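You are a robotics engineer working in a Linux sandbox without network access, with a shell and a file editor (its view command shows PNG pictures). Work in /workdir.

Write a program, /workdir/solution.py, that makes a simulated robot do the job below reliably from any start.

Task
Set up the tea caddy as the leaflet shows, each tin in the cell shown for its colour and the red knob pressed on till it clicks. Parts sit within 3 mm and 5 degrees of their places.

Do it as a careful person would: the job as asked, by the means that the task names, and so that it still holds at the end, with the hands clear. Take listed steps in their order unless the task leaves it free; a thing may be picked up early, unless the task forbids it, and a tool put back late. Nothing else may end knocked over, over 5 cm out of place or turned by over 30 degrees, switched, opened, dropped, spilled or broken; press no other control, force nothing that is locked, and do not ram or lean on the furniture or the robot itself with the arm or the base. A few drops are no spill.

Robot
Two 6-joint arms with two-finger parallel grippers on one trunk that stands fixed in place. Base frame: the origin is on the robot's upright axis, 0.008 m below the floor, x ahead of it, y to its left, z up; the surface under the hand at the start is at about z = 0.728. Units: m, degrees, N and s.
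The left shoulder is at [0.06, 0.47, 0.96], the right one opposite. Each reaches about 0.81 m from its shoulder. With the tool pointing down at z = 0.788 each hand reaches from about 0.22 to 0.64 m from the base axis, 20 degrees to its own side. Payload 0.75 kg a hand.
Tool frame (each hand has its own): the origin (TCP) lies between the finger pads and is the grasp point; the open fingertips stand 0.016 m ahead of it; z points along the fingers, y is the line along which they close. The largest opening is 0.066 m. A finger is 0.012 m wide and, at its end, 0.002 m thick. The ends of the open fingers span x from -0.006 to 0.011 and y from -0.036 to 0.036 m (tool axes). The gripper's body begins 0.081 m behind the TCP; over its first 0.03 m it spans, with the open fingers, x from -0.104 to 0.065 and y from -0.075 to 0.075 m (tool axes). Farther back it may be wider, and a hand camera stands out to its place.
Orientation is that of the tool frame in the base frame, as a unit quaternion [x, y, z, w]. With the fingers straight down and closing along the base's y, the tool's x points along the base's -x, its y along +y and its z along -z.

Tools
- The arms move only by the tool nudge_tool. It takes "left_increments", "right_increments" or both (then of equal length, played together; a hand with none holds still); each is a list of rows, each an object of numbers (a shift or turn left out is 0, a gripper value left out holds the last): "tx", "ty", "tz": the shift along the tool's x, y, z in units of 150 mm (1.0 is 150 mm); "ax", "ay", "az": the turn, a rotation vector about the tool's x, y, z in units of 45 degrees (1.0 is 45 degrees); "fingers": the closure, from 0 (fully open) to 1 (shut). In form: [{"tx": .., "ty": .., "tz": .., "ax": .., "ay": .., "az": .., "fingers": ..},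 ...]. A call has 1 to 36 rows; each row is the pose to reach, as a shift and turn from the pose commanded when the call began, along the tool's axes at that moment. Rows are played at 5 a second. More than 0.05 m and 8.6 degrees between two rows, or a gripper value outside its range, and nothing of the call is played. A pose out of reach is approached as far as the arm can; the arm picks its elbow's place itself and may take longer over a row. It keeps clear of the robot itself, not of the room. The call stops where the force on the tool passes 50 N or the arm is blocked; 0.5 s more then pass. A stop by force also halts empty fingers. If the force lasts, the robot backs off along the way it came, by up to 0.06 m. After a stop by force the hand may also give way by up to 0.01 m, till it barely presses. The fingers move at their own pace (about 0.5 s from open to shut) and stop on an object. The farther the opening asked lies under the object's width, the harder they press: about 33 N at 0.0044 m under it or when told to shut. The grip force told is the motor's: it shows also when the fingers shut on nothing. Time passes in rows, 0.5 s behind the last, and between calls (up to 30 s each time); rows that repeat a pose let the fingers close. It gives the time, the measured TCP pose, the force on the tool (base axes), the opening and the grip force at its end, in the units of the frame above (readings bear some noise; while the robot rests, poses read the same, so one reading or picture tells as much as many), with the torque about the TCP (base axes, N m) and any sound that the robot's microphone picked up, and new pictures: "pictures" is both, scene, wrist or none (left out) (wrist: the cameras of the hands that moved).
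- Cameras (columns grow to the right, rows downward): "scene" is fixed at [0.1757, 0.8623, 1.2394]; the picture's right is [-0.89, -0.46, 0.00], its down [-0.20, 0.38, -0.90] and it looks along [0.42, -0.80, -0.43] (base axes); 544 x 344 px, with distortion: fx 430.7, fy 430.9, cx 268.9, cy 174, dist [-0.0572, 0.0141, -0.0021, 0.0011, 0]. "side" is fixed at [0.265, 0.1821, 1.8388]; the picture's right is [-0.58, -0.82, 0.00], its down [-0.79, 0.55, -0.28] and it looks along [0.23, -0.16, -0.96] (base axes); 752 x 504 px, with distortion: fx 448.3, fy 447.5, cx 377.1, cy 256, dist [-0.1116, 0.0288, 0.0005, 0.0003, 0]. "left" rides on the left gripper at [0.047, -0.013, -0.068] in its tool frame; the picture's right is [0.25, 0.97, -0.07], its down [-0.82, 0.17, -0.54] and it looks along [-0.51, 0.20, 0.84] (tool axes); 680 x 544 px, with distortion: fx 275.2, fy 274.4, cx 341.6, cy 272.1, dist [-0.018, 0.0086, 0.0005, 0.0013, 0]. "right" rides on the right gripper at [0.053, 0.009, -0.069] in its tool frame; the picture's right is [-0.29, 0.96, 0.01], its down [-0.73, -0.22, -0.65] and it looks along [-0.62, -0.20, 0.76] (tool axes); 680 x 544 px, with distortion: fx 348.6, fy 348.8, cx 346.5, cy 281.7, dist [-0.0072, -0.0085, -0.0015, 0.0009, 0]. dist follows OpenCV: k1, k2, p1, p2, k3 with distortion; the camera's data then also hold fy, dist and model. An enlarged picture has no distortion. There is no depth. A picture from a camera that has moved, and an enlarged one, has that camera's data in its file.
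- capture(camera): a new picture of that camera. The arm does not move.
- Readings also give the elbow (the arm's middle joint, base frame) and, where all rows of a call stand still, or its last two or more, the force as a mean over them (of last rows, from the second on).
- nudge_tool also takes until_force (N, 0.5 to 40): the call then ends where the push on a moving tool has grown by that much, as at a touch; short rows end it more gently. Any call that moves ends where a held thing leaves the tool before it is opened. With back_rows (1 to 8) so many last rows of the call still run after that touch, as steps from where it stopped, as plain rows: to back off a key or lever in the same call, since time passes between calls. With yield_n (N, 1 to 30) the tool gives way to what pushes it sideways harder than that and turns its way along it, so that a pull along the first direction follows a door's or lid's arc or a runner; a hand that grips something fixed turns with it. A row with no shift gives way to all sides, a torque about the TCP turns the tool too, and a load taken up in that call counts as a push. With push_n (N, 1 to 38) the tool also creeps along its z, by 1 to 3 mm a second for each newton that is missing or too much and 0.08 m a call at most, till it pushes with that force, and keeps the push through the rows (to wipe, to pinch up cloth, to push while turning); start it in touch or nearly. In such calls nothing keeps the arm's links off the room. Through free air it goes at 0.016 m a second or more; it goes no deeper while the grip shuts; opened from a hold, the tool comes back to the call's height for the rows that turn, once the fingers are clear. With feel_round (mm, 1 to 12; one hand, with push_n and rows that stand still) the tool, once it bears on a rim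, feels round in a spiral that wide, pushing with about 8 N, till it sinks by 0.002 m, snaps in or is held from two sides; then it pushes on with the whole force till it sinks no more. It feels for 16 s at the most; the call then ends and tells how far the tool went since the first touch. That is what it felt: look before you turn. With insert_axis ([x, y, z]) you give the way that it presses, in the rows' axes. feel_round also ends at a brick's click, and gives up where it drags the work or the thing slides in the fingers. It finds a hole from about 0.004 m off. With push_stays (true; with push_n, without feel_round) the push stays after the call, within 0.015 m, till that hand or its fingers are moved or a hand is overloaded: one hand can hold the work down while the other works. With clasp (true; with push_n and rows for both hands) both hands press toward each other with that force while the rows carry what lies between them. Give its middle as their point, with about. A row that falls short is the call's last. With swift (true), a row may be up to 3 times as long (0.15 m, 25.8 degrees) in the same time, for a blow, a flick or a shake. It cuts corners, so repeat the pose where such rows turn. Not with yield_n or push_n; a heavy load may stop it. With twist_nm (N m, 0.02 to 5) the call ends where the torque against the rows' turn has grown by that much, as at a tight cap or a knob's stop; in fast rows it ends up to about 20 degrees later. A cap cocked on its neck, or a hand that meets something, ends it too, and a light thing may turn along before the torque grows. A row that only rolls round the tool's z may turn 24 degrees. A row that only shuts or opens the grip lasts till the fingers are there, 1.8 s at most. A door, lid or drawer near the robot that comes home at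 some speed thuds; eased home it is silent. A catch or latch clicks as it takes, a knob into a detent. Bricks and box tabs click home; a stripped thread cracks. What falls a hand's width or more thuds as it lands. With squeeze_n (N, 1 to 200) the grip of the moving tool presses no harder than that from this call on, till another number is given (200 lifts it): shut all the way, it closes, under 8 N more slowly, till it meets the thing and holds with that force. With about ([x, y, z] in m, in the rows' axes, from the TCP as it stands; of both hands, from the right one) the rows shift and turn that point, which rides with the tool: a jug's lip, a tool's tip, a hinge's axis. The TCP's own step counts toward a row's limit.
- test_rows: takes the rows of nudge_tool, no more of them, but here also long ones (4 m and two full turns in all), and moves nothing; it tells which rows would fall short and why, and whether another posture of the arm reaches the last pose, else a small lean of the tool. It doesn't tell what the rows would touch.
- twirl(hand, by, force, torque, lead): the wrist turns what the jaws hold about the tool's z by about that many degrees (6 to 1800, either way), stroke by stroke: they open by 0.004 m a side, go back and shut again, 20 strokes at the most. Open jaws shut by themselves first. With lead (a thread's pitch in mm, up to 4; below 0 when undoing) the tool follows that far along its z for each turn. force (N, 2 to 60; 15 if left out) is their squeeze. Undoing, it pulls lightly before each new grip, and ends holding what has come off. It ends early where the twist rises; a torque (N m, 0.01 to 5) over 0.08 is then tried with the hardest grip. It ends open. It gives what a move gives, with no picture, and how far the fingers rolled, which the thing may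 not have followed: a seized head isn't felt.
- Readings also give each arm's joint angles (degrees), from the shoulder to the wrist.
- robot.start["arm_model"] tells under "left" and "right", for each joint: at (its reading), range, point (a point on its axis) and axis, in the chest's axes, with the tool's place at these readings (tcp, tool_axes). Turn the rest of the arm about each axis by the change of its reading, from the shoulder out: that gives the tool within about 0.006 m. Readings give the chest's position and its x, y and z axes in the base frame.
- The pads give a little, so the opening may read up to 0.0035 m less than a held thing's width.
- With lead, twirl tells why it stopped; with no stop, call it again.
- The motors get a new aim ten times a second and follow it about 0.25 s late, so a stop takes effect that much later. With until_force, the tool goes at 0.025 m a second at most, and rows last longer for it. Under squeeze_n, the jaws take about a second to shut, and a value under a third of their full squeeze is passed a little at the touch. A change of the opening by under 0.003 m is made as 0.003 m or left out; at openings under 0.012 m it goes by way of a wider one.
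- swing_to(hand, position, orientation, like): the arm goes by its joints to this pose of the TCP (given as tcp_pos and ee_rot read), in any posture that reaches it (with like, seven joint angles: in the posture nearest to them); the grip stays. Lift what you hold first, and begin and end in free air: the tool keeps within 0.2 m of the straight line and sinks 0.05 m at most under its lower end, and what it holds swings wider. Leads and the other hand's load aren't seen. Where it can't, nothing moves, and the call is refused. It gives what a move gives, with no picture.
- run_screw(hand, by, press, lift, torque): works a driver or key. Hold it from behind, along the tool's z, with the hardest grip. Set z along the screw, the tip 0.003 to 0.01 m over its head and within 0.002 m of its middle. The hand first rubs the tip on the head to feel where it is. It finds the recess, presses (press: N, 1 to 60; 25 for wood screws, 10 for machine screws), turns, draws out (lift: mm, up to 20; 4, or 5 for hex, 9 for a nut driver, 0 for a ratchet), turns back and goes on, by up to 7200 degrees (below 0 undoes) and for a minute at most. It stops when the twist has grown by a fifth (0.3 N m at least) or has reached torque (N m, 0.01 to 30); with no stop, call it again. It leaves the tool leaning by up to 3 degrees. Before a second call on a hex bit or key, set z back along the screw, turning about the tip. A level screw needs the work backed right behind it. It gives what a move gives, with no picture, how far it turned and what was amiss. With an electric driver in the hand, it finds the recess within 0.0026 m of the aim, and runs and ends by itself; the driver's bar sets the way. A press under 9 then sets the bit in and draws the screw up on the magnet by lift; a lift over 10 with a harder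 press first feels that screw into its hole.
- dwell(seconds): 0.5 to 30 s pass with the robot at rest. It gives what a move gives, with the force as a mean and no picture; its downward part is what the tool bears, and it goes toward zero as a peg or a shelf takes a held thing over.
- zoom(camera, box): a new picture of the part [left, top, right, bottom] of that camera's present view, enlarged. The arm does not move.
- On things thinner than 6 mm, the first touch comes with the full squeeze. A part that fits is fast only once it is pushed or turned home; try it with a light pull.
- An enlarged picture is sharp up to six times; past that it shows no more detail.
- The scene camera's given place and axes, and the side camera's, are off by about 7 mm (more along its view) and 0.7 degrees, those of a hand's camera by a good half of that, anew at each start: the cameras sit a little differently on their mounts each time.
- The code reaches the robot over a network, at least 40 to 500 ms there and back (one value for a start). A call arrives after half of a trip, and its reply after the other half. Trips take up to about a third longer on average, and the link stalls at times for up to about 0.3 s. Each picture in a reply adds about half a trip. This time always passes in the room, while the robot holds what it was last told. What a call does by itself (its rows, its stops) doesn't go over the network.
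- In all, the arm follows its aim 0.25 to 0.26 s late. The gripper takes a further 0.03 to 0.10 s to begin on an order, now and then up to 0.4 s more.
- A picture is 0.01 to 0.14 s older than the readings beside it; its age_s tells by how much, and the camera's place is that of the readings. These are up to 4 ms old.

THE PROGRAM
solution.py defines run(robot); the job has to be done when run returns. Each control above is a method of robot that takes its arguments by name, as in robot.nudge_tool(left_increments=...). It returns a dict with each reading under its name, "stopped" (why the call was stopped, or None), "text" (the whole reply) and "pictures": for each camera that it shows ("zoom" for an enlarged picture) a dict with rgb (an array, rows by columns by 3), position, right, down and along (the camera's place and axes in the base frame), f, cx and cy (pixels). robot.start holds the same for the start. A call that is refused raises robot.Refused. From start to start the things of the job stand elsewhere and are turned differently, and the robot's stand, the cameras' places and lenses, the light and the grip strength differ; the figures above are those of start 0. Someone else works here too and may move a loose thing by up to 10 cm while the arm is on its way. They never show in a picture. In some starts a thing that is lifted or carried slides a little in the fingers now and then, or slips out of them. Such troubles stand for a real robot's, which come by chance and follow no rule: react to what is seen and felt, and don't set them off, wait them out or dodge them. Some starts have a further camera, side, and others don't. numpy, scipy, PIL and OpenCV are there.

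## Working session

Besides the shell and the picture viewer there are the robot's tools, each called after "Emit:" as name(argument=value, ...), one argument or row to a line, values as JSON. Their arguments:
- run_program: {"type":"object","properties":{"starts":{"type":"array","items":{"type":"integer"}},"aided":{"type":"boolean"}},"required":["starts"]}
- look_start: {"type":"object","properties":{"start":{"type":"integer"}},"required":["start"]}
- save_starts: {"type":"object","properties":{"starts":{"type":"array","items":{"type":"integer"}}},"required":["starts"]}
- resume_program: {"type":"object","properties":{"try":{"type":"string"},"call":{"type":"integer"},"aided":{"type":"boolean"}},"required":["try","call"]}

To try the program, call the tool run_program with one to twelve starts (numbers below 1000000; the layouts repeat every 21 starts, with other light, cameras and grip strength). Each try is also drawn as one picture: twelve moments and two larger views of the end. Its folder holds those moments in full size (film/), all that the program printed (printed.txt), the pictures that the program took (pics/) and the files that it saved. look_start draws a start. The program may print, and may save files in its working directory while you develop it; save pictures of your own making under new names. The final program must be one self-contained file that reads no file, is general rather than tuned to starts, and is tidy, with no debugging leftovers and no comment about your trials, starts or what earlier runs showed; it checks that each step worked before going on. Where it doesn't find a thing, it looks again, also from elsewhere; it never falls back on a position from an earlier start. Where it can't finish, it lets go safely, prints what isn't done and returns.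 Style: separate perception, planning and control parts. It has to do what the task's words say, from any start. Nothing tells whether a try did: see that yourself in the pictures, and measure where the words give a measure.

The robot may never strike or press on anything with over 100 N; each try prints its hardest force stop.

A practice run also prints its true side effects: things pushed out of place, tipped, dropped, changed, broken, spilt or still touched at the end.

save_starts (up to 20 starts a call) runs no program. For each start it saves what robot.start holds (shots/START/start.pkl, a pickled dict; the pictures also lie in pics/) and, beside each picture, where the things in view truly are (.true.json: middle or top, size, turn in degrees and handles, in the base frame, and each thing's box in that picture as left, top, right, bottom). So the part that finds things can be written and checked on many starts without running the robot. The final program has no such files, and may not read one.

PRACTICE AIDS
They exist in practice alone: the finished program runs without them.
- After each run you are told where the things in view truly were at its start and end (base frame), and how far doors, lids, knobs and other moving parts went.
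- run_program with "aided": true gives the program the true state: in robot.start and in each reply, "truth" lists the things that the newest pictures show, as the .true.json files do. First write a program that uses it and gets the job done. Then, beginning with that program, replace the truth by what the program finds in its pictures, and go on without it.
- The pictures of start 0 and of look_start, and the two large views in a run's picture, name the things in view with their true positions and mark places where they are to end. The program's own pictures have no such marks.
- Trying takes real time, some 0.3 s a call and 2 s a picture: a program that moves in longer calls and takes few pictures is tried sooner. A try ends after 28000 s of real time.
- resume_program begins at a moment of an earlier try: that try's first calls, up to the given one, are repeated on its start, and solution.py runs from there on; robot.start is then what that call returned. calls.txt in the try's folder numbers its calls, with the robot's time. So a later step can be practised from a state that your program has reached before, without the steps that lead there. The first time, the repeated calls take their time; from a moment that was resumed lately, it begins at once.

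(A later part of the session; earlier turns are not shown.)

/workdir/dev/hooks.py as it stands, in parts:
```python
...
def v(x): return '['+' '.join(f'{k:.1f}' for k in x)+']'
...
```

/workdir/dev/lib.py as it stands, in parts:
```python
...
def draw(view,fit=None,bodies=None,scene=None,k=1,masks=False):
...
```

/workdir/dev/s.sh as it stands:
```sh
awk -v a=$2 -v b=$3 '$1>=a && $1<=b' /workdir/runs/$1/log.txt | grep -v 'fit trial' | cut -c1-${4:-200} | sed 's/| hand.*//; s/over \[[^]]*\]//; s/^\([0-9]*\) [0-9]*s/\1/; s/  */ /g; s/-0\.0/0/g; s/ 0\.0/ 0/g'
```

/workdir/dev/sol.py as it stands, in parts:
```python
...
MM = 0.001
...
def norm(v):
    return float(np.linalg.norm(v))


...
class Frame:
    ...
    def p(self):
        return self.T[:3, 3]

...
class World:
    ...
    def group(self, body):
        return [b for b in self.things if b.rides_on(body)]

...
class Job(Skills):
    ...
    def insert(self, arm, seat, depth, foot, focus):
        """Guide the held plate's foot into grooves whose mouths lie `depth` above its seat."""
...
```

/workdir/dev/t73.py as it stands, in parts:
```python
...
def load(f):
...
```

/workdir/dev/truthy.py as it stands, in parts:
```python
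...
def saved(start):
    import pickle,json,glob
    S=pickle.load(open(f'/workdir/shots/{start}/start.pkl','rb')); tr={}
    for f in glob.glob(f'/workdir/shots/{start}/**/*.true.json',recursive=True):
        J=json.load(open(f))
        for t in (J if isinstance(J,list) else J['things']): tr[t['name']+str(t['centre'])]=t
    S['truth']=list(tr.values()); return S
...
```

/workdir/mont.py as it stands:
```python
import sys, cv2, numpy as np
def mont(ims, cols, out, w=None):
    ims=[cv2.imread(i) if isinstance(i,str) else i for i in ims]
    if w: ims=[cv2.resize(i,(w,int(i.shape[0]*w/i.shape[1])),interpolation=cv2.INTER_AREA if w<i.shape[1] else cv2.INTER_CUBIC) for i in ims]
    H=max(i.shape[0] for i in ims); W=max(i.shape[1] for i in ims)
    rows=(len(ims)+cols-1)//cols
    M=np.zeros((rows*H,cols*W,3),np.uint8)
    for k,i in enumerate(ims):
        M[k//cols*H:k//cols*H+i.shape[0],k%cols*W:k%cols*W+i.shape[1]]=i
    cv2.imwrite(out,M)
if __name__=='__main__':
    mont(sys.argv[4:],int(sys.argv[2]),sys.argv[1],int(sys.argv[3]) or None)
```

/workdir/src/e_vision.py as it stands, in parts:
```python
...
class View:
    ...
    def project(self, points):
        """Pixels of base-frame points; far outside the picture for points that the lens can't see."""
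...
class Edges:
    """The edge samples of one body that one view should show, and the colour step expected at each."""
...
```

View /workdir/v/a.png

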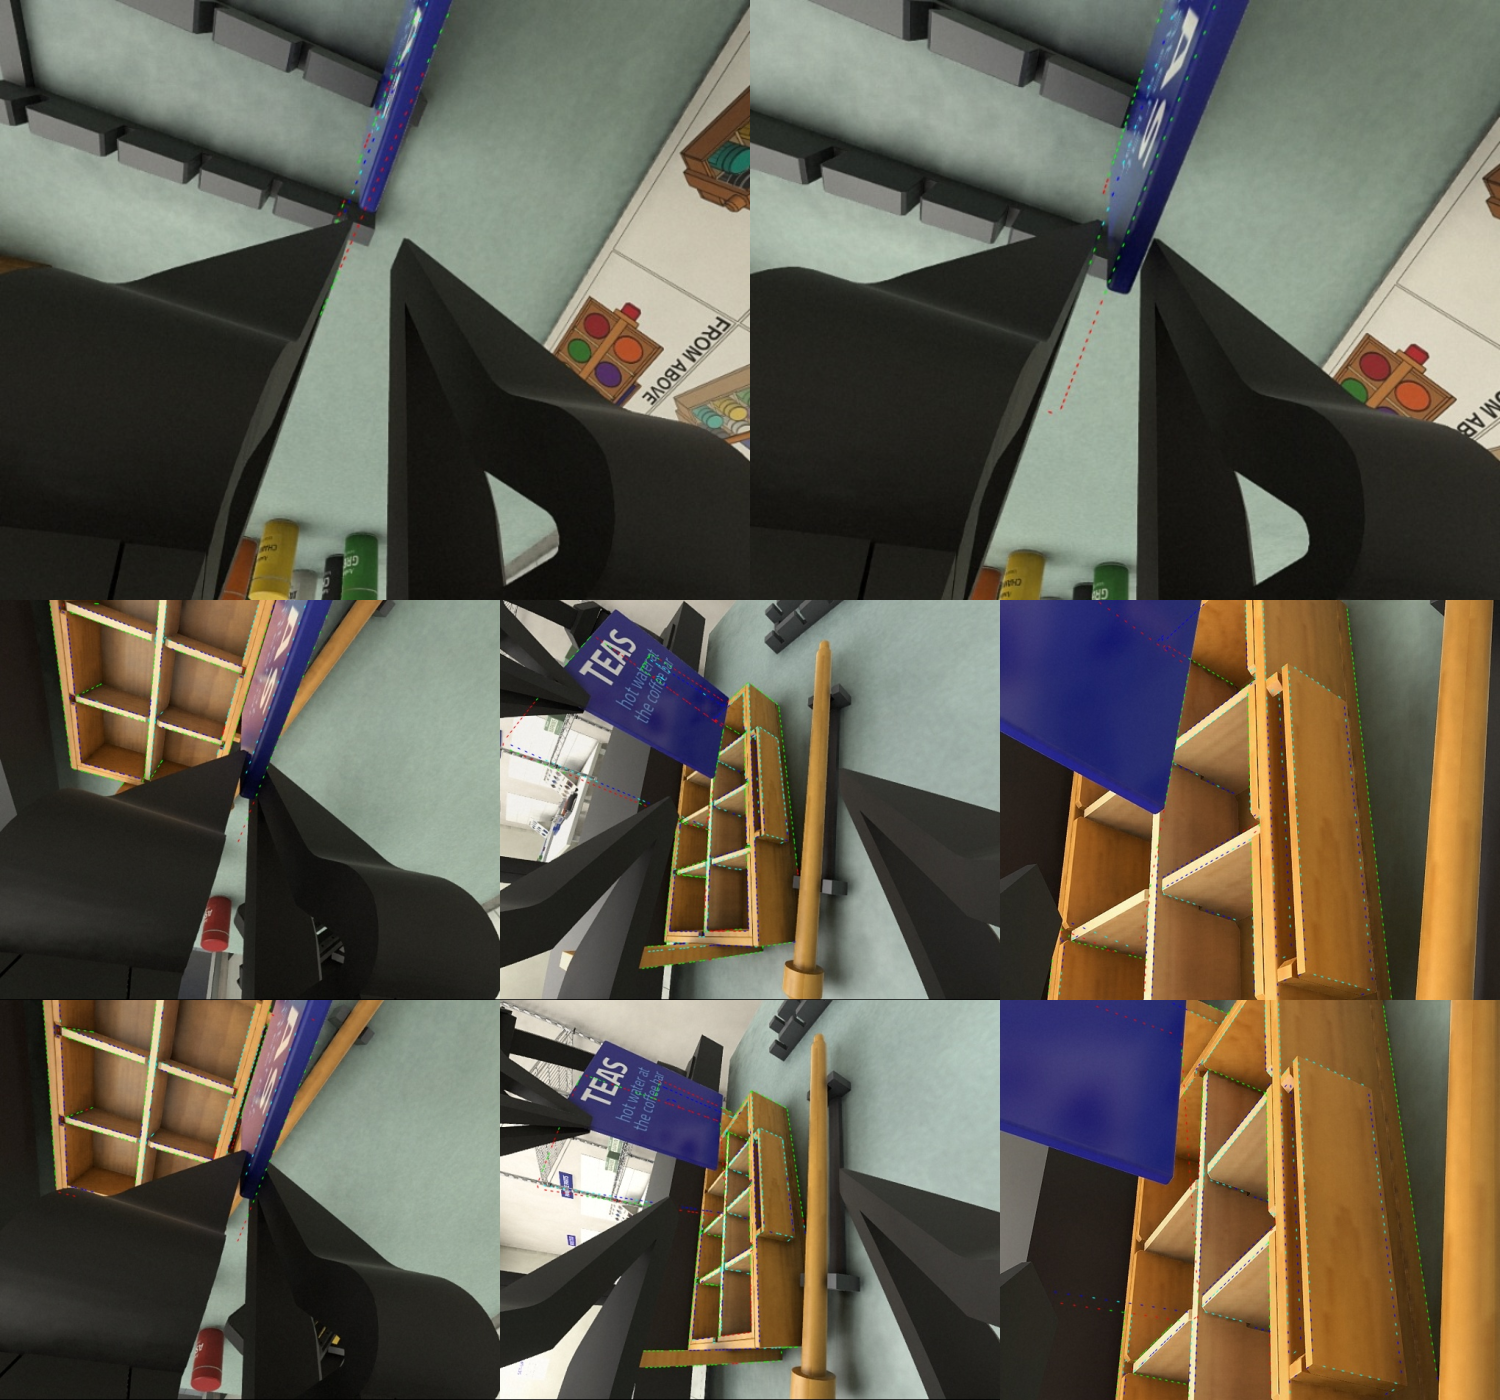

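```bash
cd /workdir && grep -n "found\|gone\|TESTDROP\|PRINT\|SLIDE\|rack" runs/043_start294/log.txt | awk -F: '{print $2}' | awk '$1<400' | cut -c1-150 | head -60; ls runs/043_start294 | grep "loc_\|gone_"
```

```text
42 62s   found rack [477.3 348.3 728.3] [0.0 -0.1 -92.6]
42 62s   found rod [368.6 -148.7 753.5] [-59.6 75.0 59.6]
42 62s   found red tin [437.3 -407.1 729.1] [-0.0 0.0 0.0]
42 62s   found orange tin [515.2 -309.6 728.4] [-0.0 0.0 0.0]
42 62s   found yellow tin [570.6 -229.5 728.6] [0.0 -0.0 0.0]
42 62s   found green tin [694.8 -242.1 728.2] [-0.0 -0.0 0.0]
42 62s   found teal tin [545.4 -378.9 728.3] [-0.0 0.0 0.0]
42 62s   found purple tin [354.1 -249.9 729.1] [-0.0 0.0 0.0]
42 62s   found white tin [631.9 -429.7 728.5] [-0.0 -0.0 0.0]
42 62s   found black tin [681.1 -338.2 728.1] [-0.0 0.0 0.0]
42 62s   found knob [484.8 -214.1 728.2] [-0.0 -0.0 0.0]
42 62s   found rod's rest [409.6 25.3 728.3] [-0.0 0.0 77.0]
91 172s TESTDROP ['short', 'travel', 0.51] [363.9 201.5 963.6]
93 175s PRINT 93 Trouble
100 184s   gone [] of 3
100 184s   found short divider [366.0 199.2 728.2] [-0.1 0.0 -50.7]
116 212s   fit track_held | caddy 263 0.95 [0.4 -0.1 0.0 0.0 -0.0 -0.1] | short divider 166 0.77 [0.2 -0.2 1.0 -0.1 0.2 -0.2] | hand  [-0.1 -0.0 1.0 -
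120 214s   fit track_held | caddy 271 0.94 [-0.1 -0.0 -0.0 0.0 -0.0 0.1] | short divider 167 0.83 [0.0 0.0 0.3 0.0 -0.1 0.0] | hand  [-0.0 -0.0 0.0 -0
134 227s   fit track_held | caddy 236 0.91 [0.1 1.1 -0.0 0.0 0.0 0.2] | short divider 80 0.78 [-0.4 -0.2 -0.3 0.0 -0.2 -0.2] | hand  [0.7 0.1 -0.3 0.1
152 248s PRINT 152 Trouble
159 262s   gone [] of 3
159 262s   found short divider [434.1 349.0 736.2] [-0.3 0.1 -93.2]
173 288s   fit track_held | caddy 297 0.92 [0.5 0.1 0.0 -0.0 0.0 -0.1] | short divider 177 0.88 [0.4 -0.1 1.8 -0.1 -0.2 -0.1] | hand  [-0.1 -0.1 0.9 -
177 290s   fit track_held | caddy 273 0.91 [-0.3 -0.2 -0.0 -0.0 0.0 -0.0] | short divider 178 0.92 [0.1 0.0 0.2 -0.0 -0.0 -0.0] | hand  [-0.1 0.0 0.3 
190 302s   fit track_held | caddy 258 0.67 [0.2 0.5 -0.0 0.0 0.0 0.1] | short divider 78 0.77 [-0.2 0.0 -0.4 0.1 0.1 0.1] | hand  [0.1 0.1 -0.2 0.1 0.
190 302s   fit track_held | caddy 256 0.66 [0.2 0.5 -0.0 0.0 0.0 0.1] | short divider 79 0.77 [-0.3 -0.0 -0.4 0.0 0.1 0.1] | hand  [0.1 0.1 -0.2 0.1 0
209 327s   fit track_held | caddy 270 0.90 [0.3 0.0 -0.0 -0.0 -0.0 -0.1] | short divider 126 0.73 [0.6 -0.2 1.5 -0.1 0.1 0.0] | hand  [-0.3 -0.2 0.6 -
213 329s   fit track_held | caddy 258 0.84 [-0.2 0.1 0.0 0.0 0.0 0.1] | short divider 138 0.81 [0.0 -0.0 0.1 -0.0 0.0 -0.0] | hand  [-0.1 -0.2 0.1 0.0
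225 340s   fit track_held | caddy 237 0.86 [-0.2 -0.1 -0.0 -0.0 -0.0 0.0] | short divider 131 0.78 [0.0 -0.2 0.3 -0.3 -0.2 0.0] | hand  [-0.2 -0.2 -0.
243 363s TESTDROP ['long', 'withdraw', 0.95] [518.2 346.9 835.8]
245 365s PRINT 245 Trouble
252 378s   gone [] of 3
252 378s   found long divider [518.8 342.5 736.0] [0.6 -0.0 87.6]
269 418s   fit track_held | caddy 477 0.84 [0.0 0.1 -0.0 -0.0 -0.0 -0.0] | long divider 26 0.68 [-2.1 0.5 5.7 -0.3 -2.6 0.9] | hand  [-0.5 -0.4 -0.0 -
269 418s   fit track_held | caddy 478 0.84 [0.5 -0.1 -0.1 -0.0 -0.0 0.0] | long divider 46 0.85 [-6.6 0.0 -1.1 0.1 8.3 -0.2] | hand  [-0.2 -0.3 0.3 0.
274 424s   fit track_held | caddy 414 0.92 [-0.3 0.1 0.0 0.0 -0.0 -0.1] | long divider 166 0.69 [-0.1 -0.0 0.2 -0.1 0.1 -0.0] | hand  [-0.0 0.0 0.1 0.
274 424s   fit track_held | caddy 414 0.92 [-0.3 0.1 0.1 0.0 -0.0 -0.1] | long divider 166 0.69 [-0.1 -0.0 0.2 -0.1 0.1 -0.0] | hand  [0.1 0.1 0.0 0.1
304 456s   fit track_held | caddy 354 0.66 [2.4 -0.1 -0.0 -0.0 0.0 0.1] | long divider 139 0.61 [4.0 0.1 -0.9 0.0 2.8 0.2] | hand  [-2.4 0.1 -0.3 -0.1
304 456s   fit track_held | caddy 408 0.89 [6.8 -0.5 -0.0 0.0 0.0 0.4] | long divider 141 0.65 [-3.0 0.1 -0.8 0.1 3.0 0.2] | hand  [0.1 -0.0 0.2 0.0 -
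319 471s   fit track_held | caddy 367 0.59 [0.9 0.2 -0.0 0.0 0.0 0.0] | long divider 169 0.67 [0.5 -0.3 -0.2 -0.2 0.1 -0.1] | hand  [-0.2 -0.2 -0.4 -0
319 471s   fit track_held | caddy 408 0.87 [5.5 -0.3 -0.1 0.0 -0.0 0.4] | long divider 164 0.63 [-7.0 -0.2 0.0 -0.2 0.2 -0.1] | hand  [2.7 -0.3 0.3 0.
338 490s   fit track_held | caddy 366 0.57 [1.6 0.1 0.0 -0.0 0.0 0.1] | long divider 157 0.49 [0.1 0.2 -0.0 0.3 0.1 0.0] | hand  [0.1 0.1 0.1 -0.0 0.1
338 490s   fit track_held | caddy 414 0.91 [6.3 -0.3 0.0 0.0 -0.0 0.5] | long divider 159 0.54 [-7.5 0.2 0.2 0.3 0.2 0.0] | hand  [3.0 -0.1 0.7 0.1 0.
350 504s PRINT 350 Trouble
354 522s   fit track_held | long divider 39 0.80 [-0.3 -0.2 -0.8 -0.0 0.5 -0.2] | hand  [0.0 0.0 0.0 0.0 0.0 0.0]
367 544s   fit track_held | caddy 271 0.90 [5.2 0.3 -0.0 0.0 0.0 0.6] | long divider 42 0.80 [-4.7 -0.1 -0.2 -0.1 0.0 0.1] | hand  [-0.3 0.1 0.9 -0.2 
371 550s   fit track_held | caddy 281 0.88 [0.1 0.2 -0.0 0.0 -0.0 0.1] | long divider 48 0.31 [0.1 0.8 -0.7 0.6 0.8 -1.1] | hand  [0.2 -0.6 0.0 0.1 -0
371 550s   fit track_held | caddy 307 0.93 [0.1 0.2 -0.1 0.0 0.0 0.1] | long divider 76 0.92 [-7.0 -0.1 8.7 0.1 12.0 0.1] | hand  [0.1 -0.6 0.1 0.1 -0
371 550s PRINT 371 Trouble
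376 558s   fit track_held | caddy 308 0.89 [-0.1 -0.3 -0.0 0.0 0.0 -0.0] | long divider 48 0.80 [-0.1 0.2 -0.8 -0.3 -0.0 -0.1] | hand  [-0.2 -0.2 0.9 
379 563s   fit track_held | caddy 277 0.91 [0.6 0.4 0.0 0.0 0.0 0.1] | long divider 114 0.90 [0.1 -0.0 0.6 0.2 0.1 0.0] | hand  [0.3 -0.5 0.4 -0.0 -0.
389 573s   fit track_held | caddy 236 0.74 [-0.3 -0.2 0.0 0.0 0.0 -0.1] | long divider 56 0.80 [-0.6 -0.1 0.1 0.1 0.2 0.1] | hand  [-0.0 -0.0 -0.1 -0.
loc_0042.jpg
loc_0042.pkl
loc_0100.jpg
loc_0100.pkl
loc_0159.jpg
loc_0159.pkl
loc_0252.jpg
loc_0252.pkl
loc_0477.jpg
loc_0477.pkl
```

```bash
cd /workdir/dev && cat > t93.py <<'E'
from hooks import *
ims=[]
for n in (42,100,159,252):
    views,b,w,c=pickle.load(open(f'../runs/043_start294/loc_{n:04d}.pkl','rb')); b=w.card
    print(n,v(b.local[:3,3]/MM),v(b.p/MM),[v(p.local[:3,3]/MM) for p in w.group(w.rack)[1:]])
    for x in sorted(views,key=lambda x:-len(Edges(x,b,w.known)))[:3]:
        im=np.array(draw(x,bodies=[b,w.rack],scene=w.known)); p=x.project(b.middle); h=int(x.focal[0]*.11/norm(b.middle-x.camera.p))*2
        ims.append(cv2.resize(cv2.getRectSubPix(im,(h,h),tuple(map(float,p))),(330,330)))
mont(ims,3,'../v/a.png')
print([t for t in saved(0) if 'card' in t['name'] or 'rack' in t['name']])
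E
python3 t93.py | cut -c1-500
```

```text
42 [-0.3 85.2 8.5] [562.5 344.8 736.9] ['[-0.0 -84.9 8.7]', '[0.1 -42.3 8.6]', '[-0.1 0.2 8.5]', '[-0.0 42.8 8.5]', '[-0.3 85.2 8.5]']
100 [-0.3 85.2 8.5] [562.2 345.0 736.1] ['[0.1 -42.3 8.6]', '[-0.1 0.2 8.5]', '[-0.0 42.8 8.5]', '[-0.3 85.2 8.5]']
159 [-0.3 85.2 8.5] [562.0 344.8 735.9] ['[1.9 -42.8 8.8]', '[-0.1 0.2 8.5]', '[-0.0 42.8 8.5]', '[-0.3 85.2 8.5]']
252 [-0.3 85.2 8.5] [561.9 344.7 735.9] ['[4.0 42.3 8.5]', '[-0.3 85.2 8.5]']Traceback (most recent call last):
  File "/workdir/dev/t93.py", line 10, in <module>
    print([t for t in saved(0) if 'card' in t['name'] or 'rack' in t['name']])
                                            ~^^^^^^^^
TypeError: string indices must be integers, not 'str'
```

View /workdir/v/a.png

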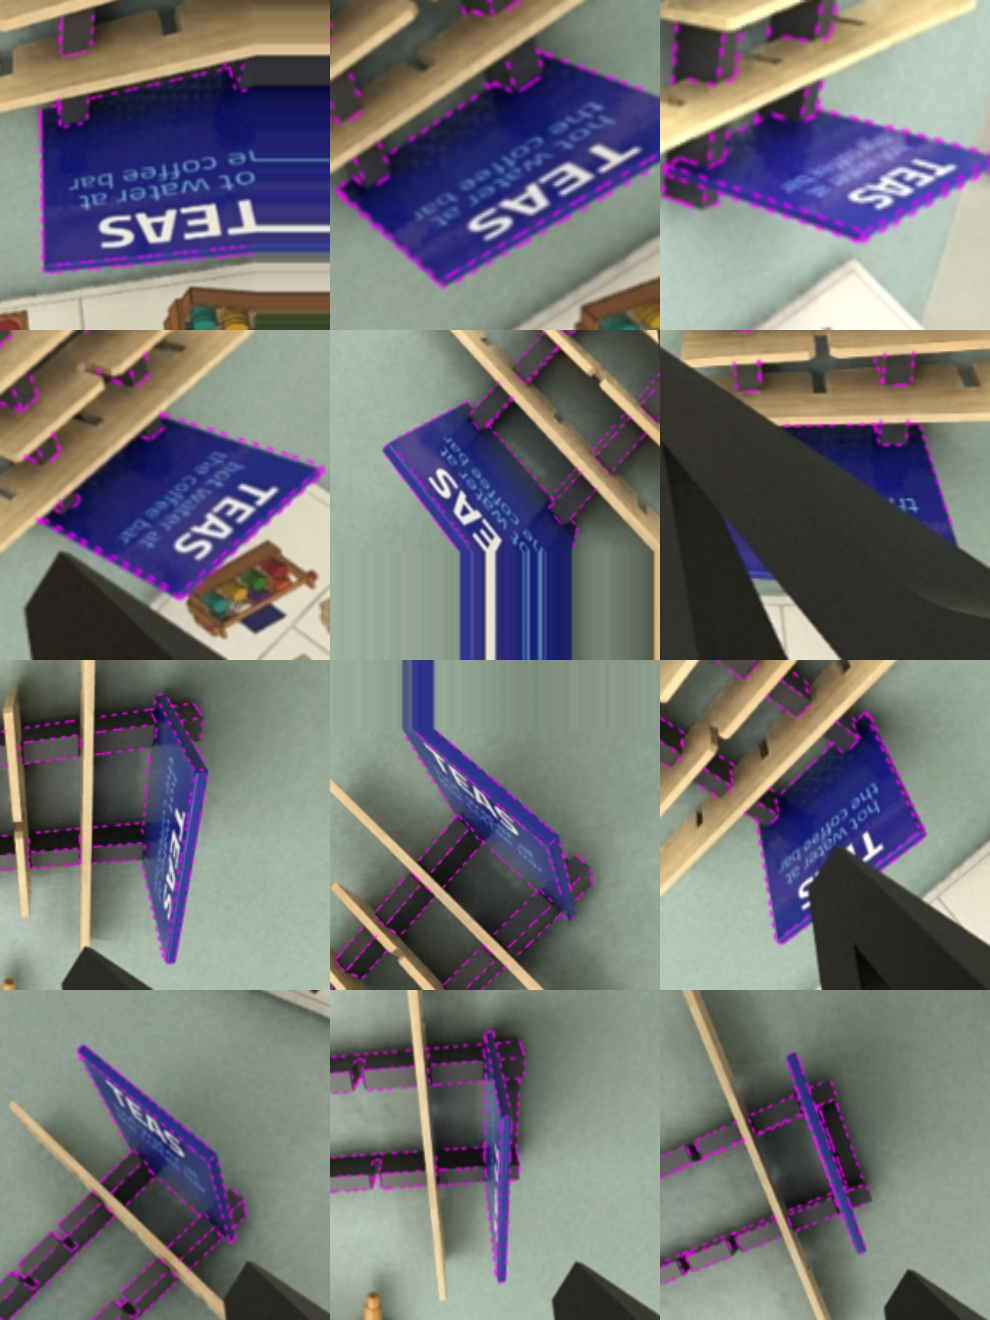

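```bash
cd /workdir && ls runs/043_start294/film runs/043_start294/dump*; bash dev/s.sh 043_start294 252 285 150 | grep -v "settle\| feed"; cd runs/043_start294; python3 -c "
import cv2,numpy as np,glob,sys
sys.path.insert(0,'/workdir')
from mont import mont
f=sorted(glob.glob('film/*'))
print(cv2.imread(f[0]).shape)
mont(f[3:9],3,'/workdir/v/a.png',520)"
```

```text
runs/043_start294/dump_0371.pkl
runs/043_start294/dump_0417.pkl
runs/043_start294/dump_0423.pkl
runs/043_start294/dump_0430.pkl

runs/043_start294/film:
00_0s.png
01_27s.png
02_93s.png
03_119s.png
04_172s.png
05_219s.png
06_303s.png
07_375s.png
08_516s.png
09_638s.png
10_848s.png
11_850s.png
252 gone [] of 3
252 found long divider [518.8 342.5 736.0] [0.6 0 87.6]
252 SLOT_IN long divider
254 . travel l 43 [518.9 364.5 871.5] w 13.3 F [4.7 0.1 -1.2]
255 fit size_up | long divider 91 0.80 [0.0 -1.6 -0.1 -2.7 0 0] 
257 fit reach_for | long divider 127 0.80 [0 -0.2 -0.1 -1.3 0 0.1] 
259 fit reach_for | long divider 144 0.80 [-0.3 -0.6 -0.2 -2.0 0 0] 
262 . ease l 2 [525.9 363.7 790.5] w 13.3 F [-2.7 -0.3 0.5]
262 TAKE left long divider
263 . grip l 2 [526.4 363.7 790.5] w 4.7 F [-0.4 0.1 2.1]
264 . move_by l 12 [526.3 365.2 869.2] w 4.3 F [0.1 -0.2 -2.7]
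265 . travel l 36 [279.9 22.3 967.9] w 4.3 F [0.4 -2.0 0.7]
265 WATCH right
266 . travel r 25 [441.7 -37.6 920.5] w 65.9 F [-6.1 -3.6 0.1]
269 fit track_held | caddy 477 0.84 [0.0 0.1 0 0 0 0] | long divider 26 0.68 [-2.1 0.5 5.7 -0.3 -2.6 0.9] 
269 fit track_held | caddy 478 0.84 [0.5 -0.1 -0.1 0 0 0] | long divider 46 0.85 [-6.6 0 -1.1 0.1 8.3 -0.2] 
274 fit track_held | caddy 414 0.92 [-0.3 0.1 0 0 0 -0.1] | long divider 166 0.69 [-0.1 0 0.2 -0.1 0.1 0] 
274 fit track_held | caddy 414 0.92 [-0.3 0.1 0.1 0 0 -0.1] | long divider 166 0.69 [-0.1 0 0.2 -0.1 0.1 0] 
(400, 640, 3)
```

View /workdir/v/a.png

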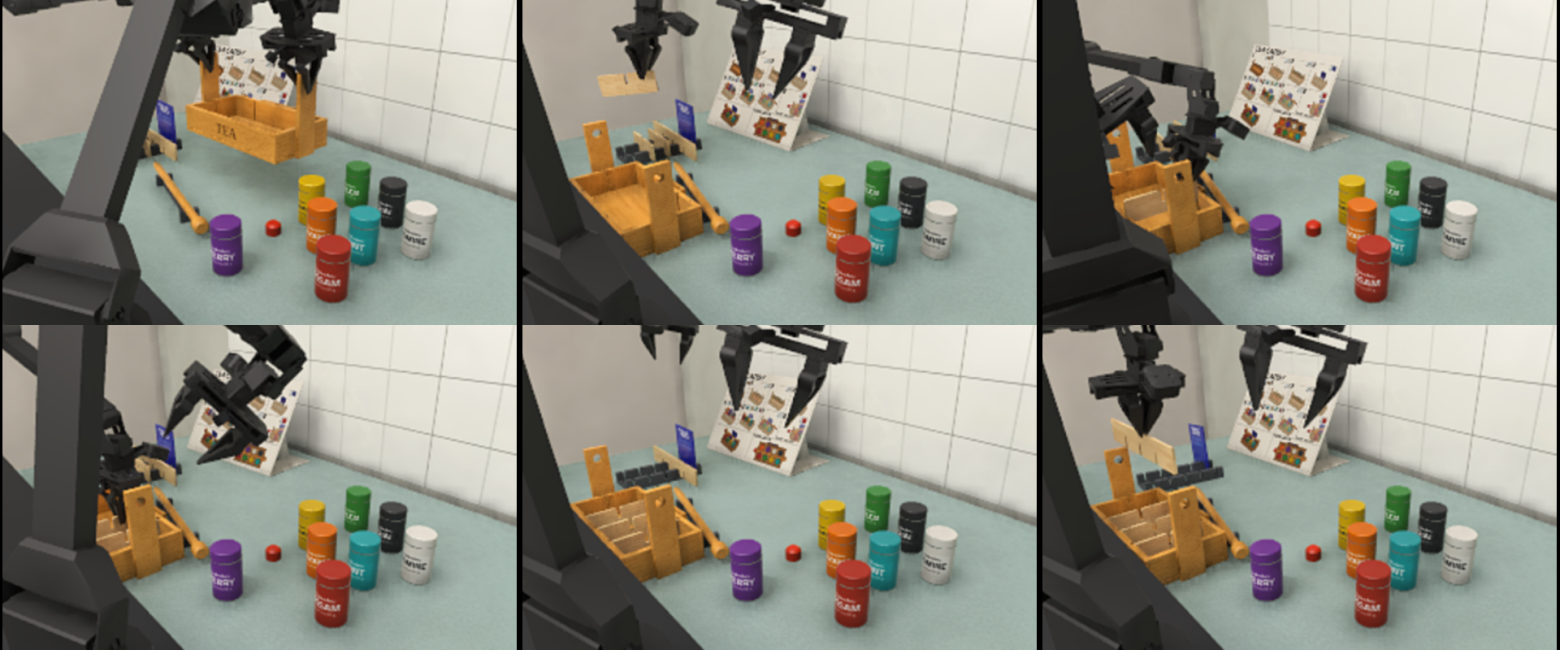

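```bash
cd /workdir/dev && cat > t93.py <<'E'
from hooks import *
ims=[]
for n in (371,417):
    views,b,w=pickle.load(open(f'../runs/043_start294/dump_{n:04d}.pkl','rb'))
    for x in sorted(views,key=lambda x:-len(Edges(x,w.rack,w.known)))[:1]:
        ims.append(np.array(draw(x,bodies=[w.card,w.rack],scene=w.known)))
mont(ims+['../runs/043_start294/fit_0259.jpg','../runs/043_start294/fit_0398.jpg'],2,'../v/a.png')
E
python3 t93.py; grep "found rack" ../runs/043_start294/log.txt
```

```text
42 62s   found rack [477.3 348.3 728.3] [0.0 -0.1 -92.6]
```

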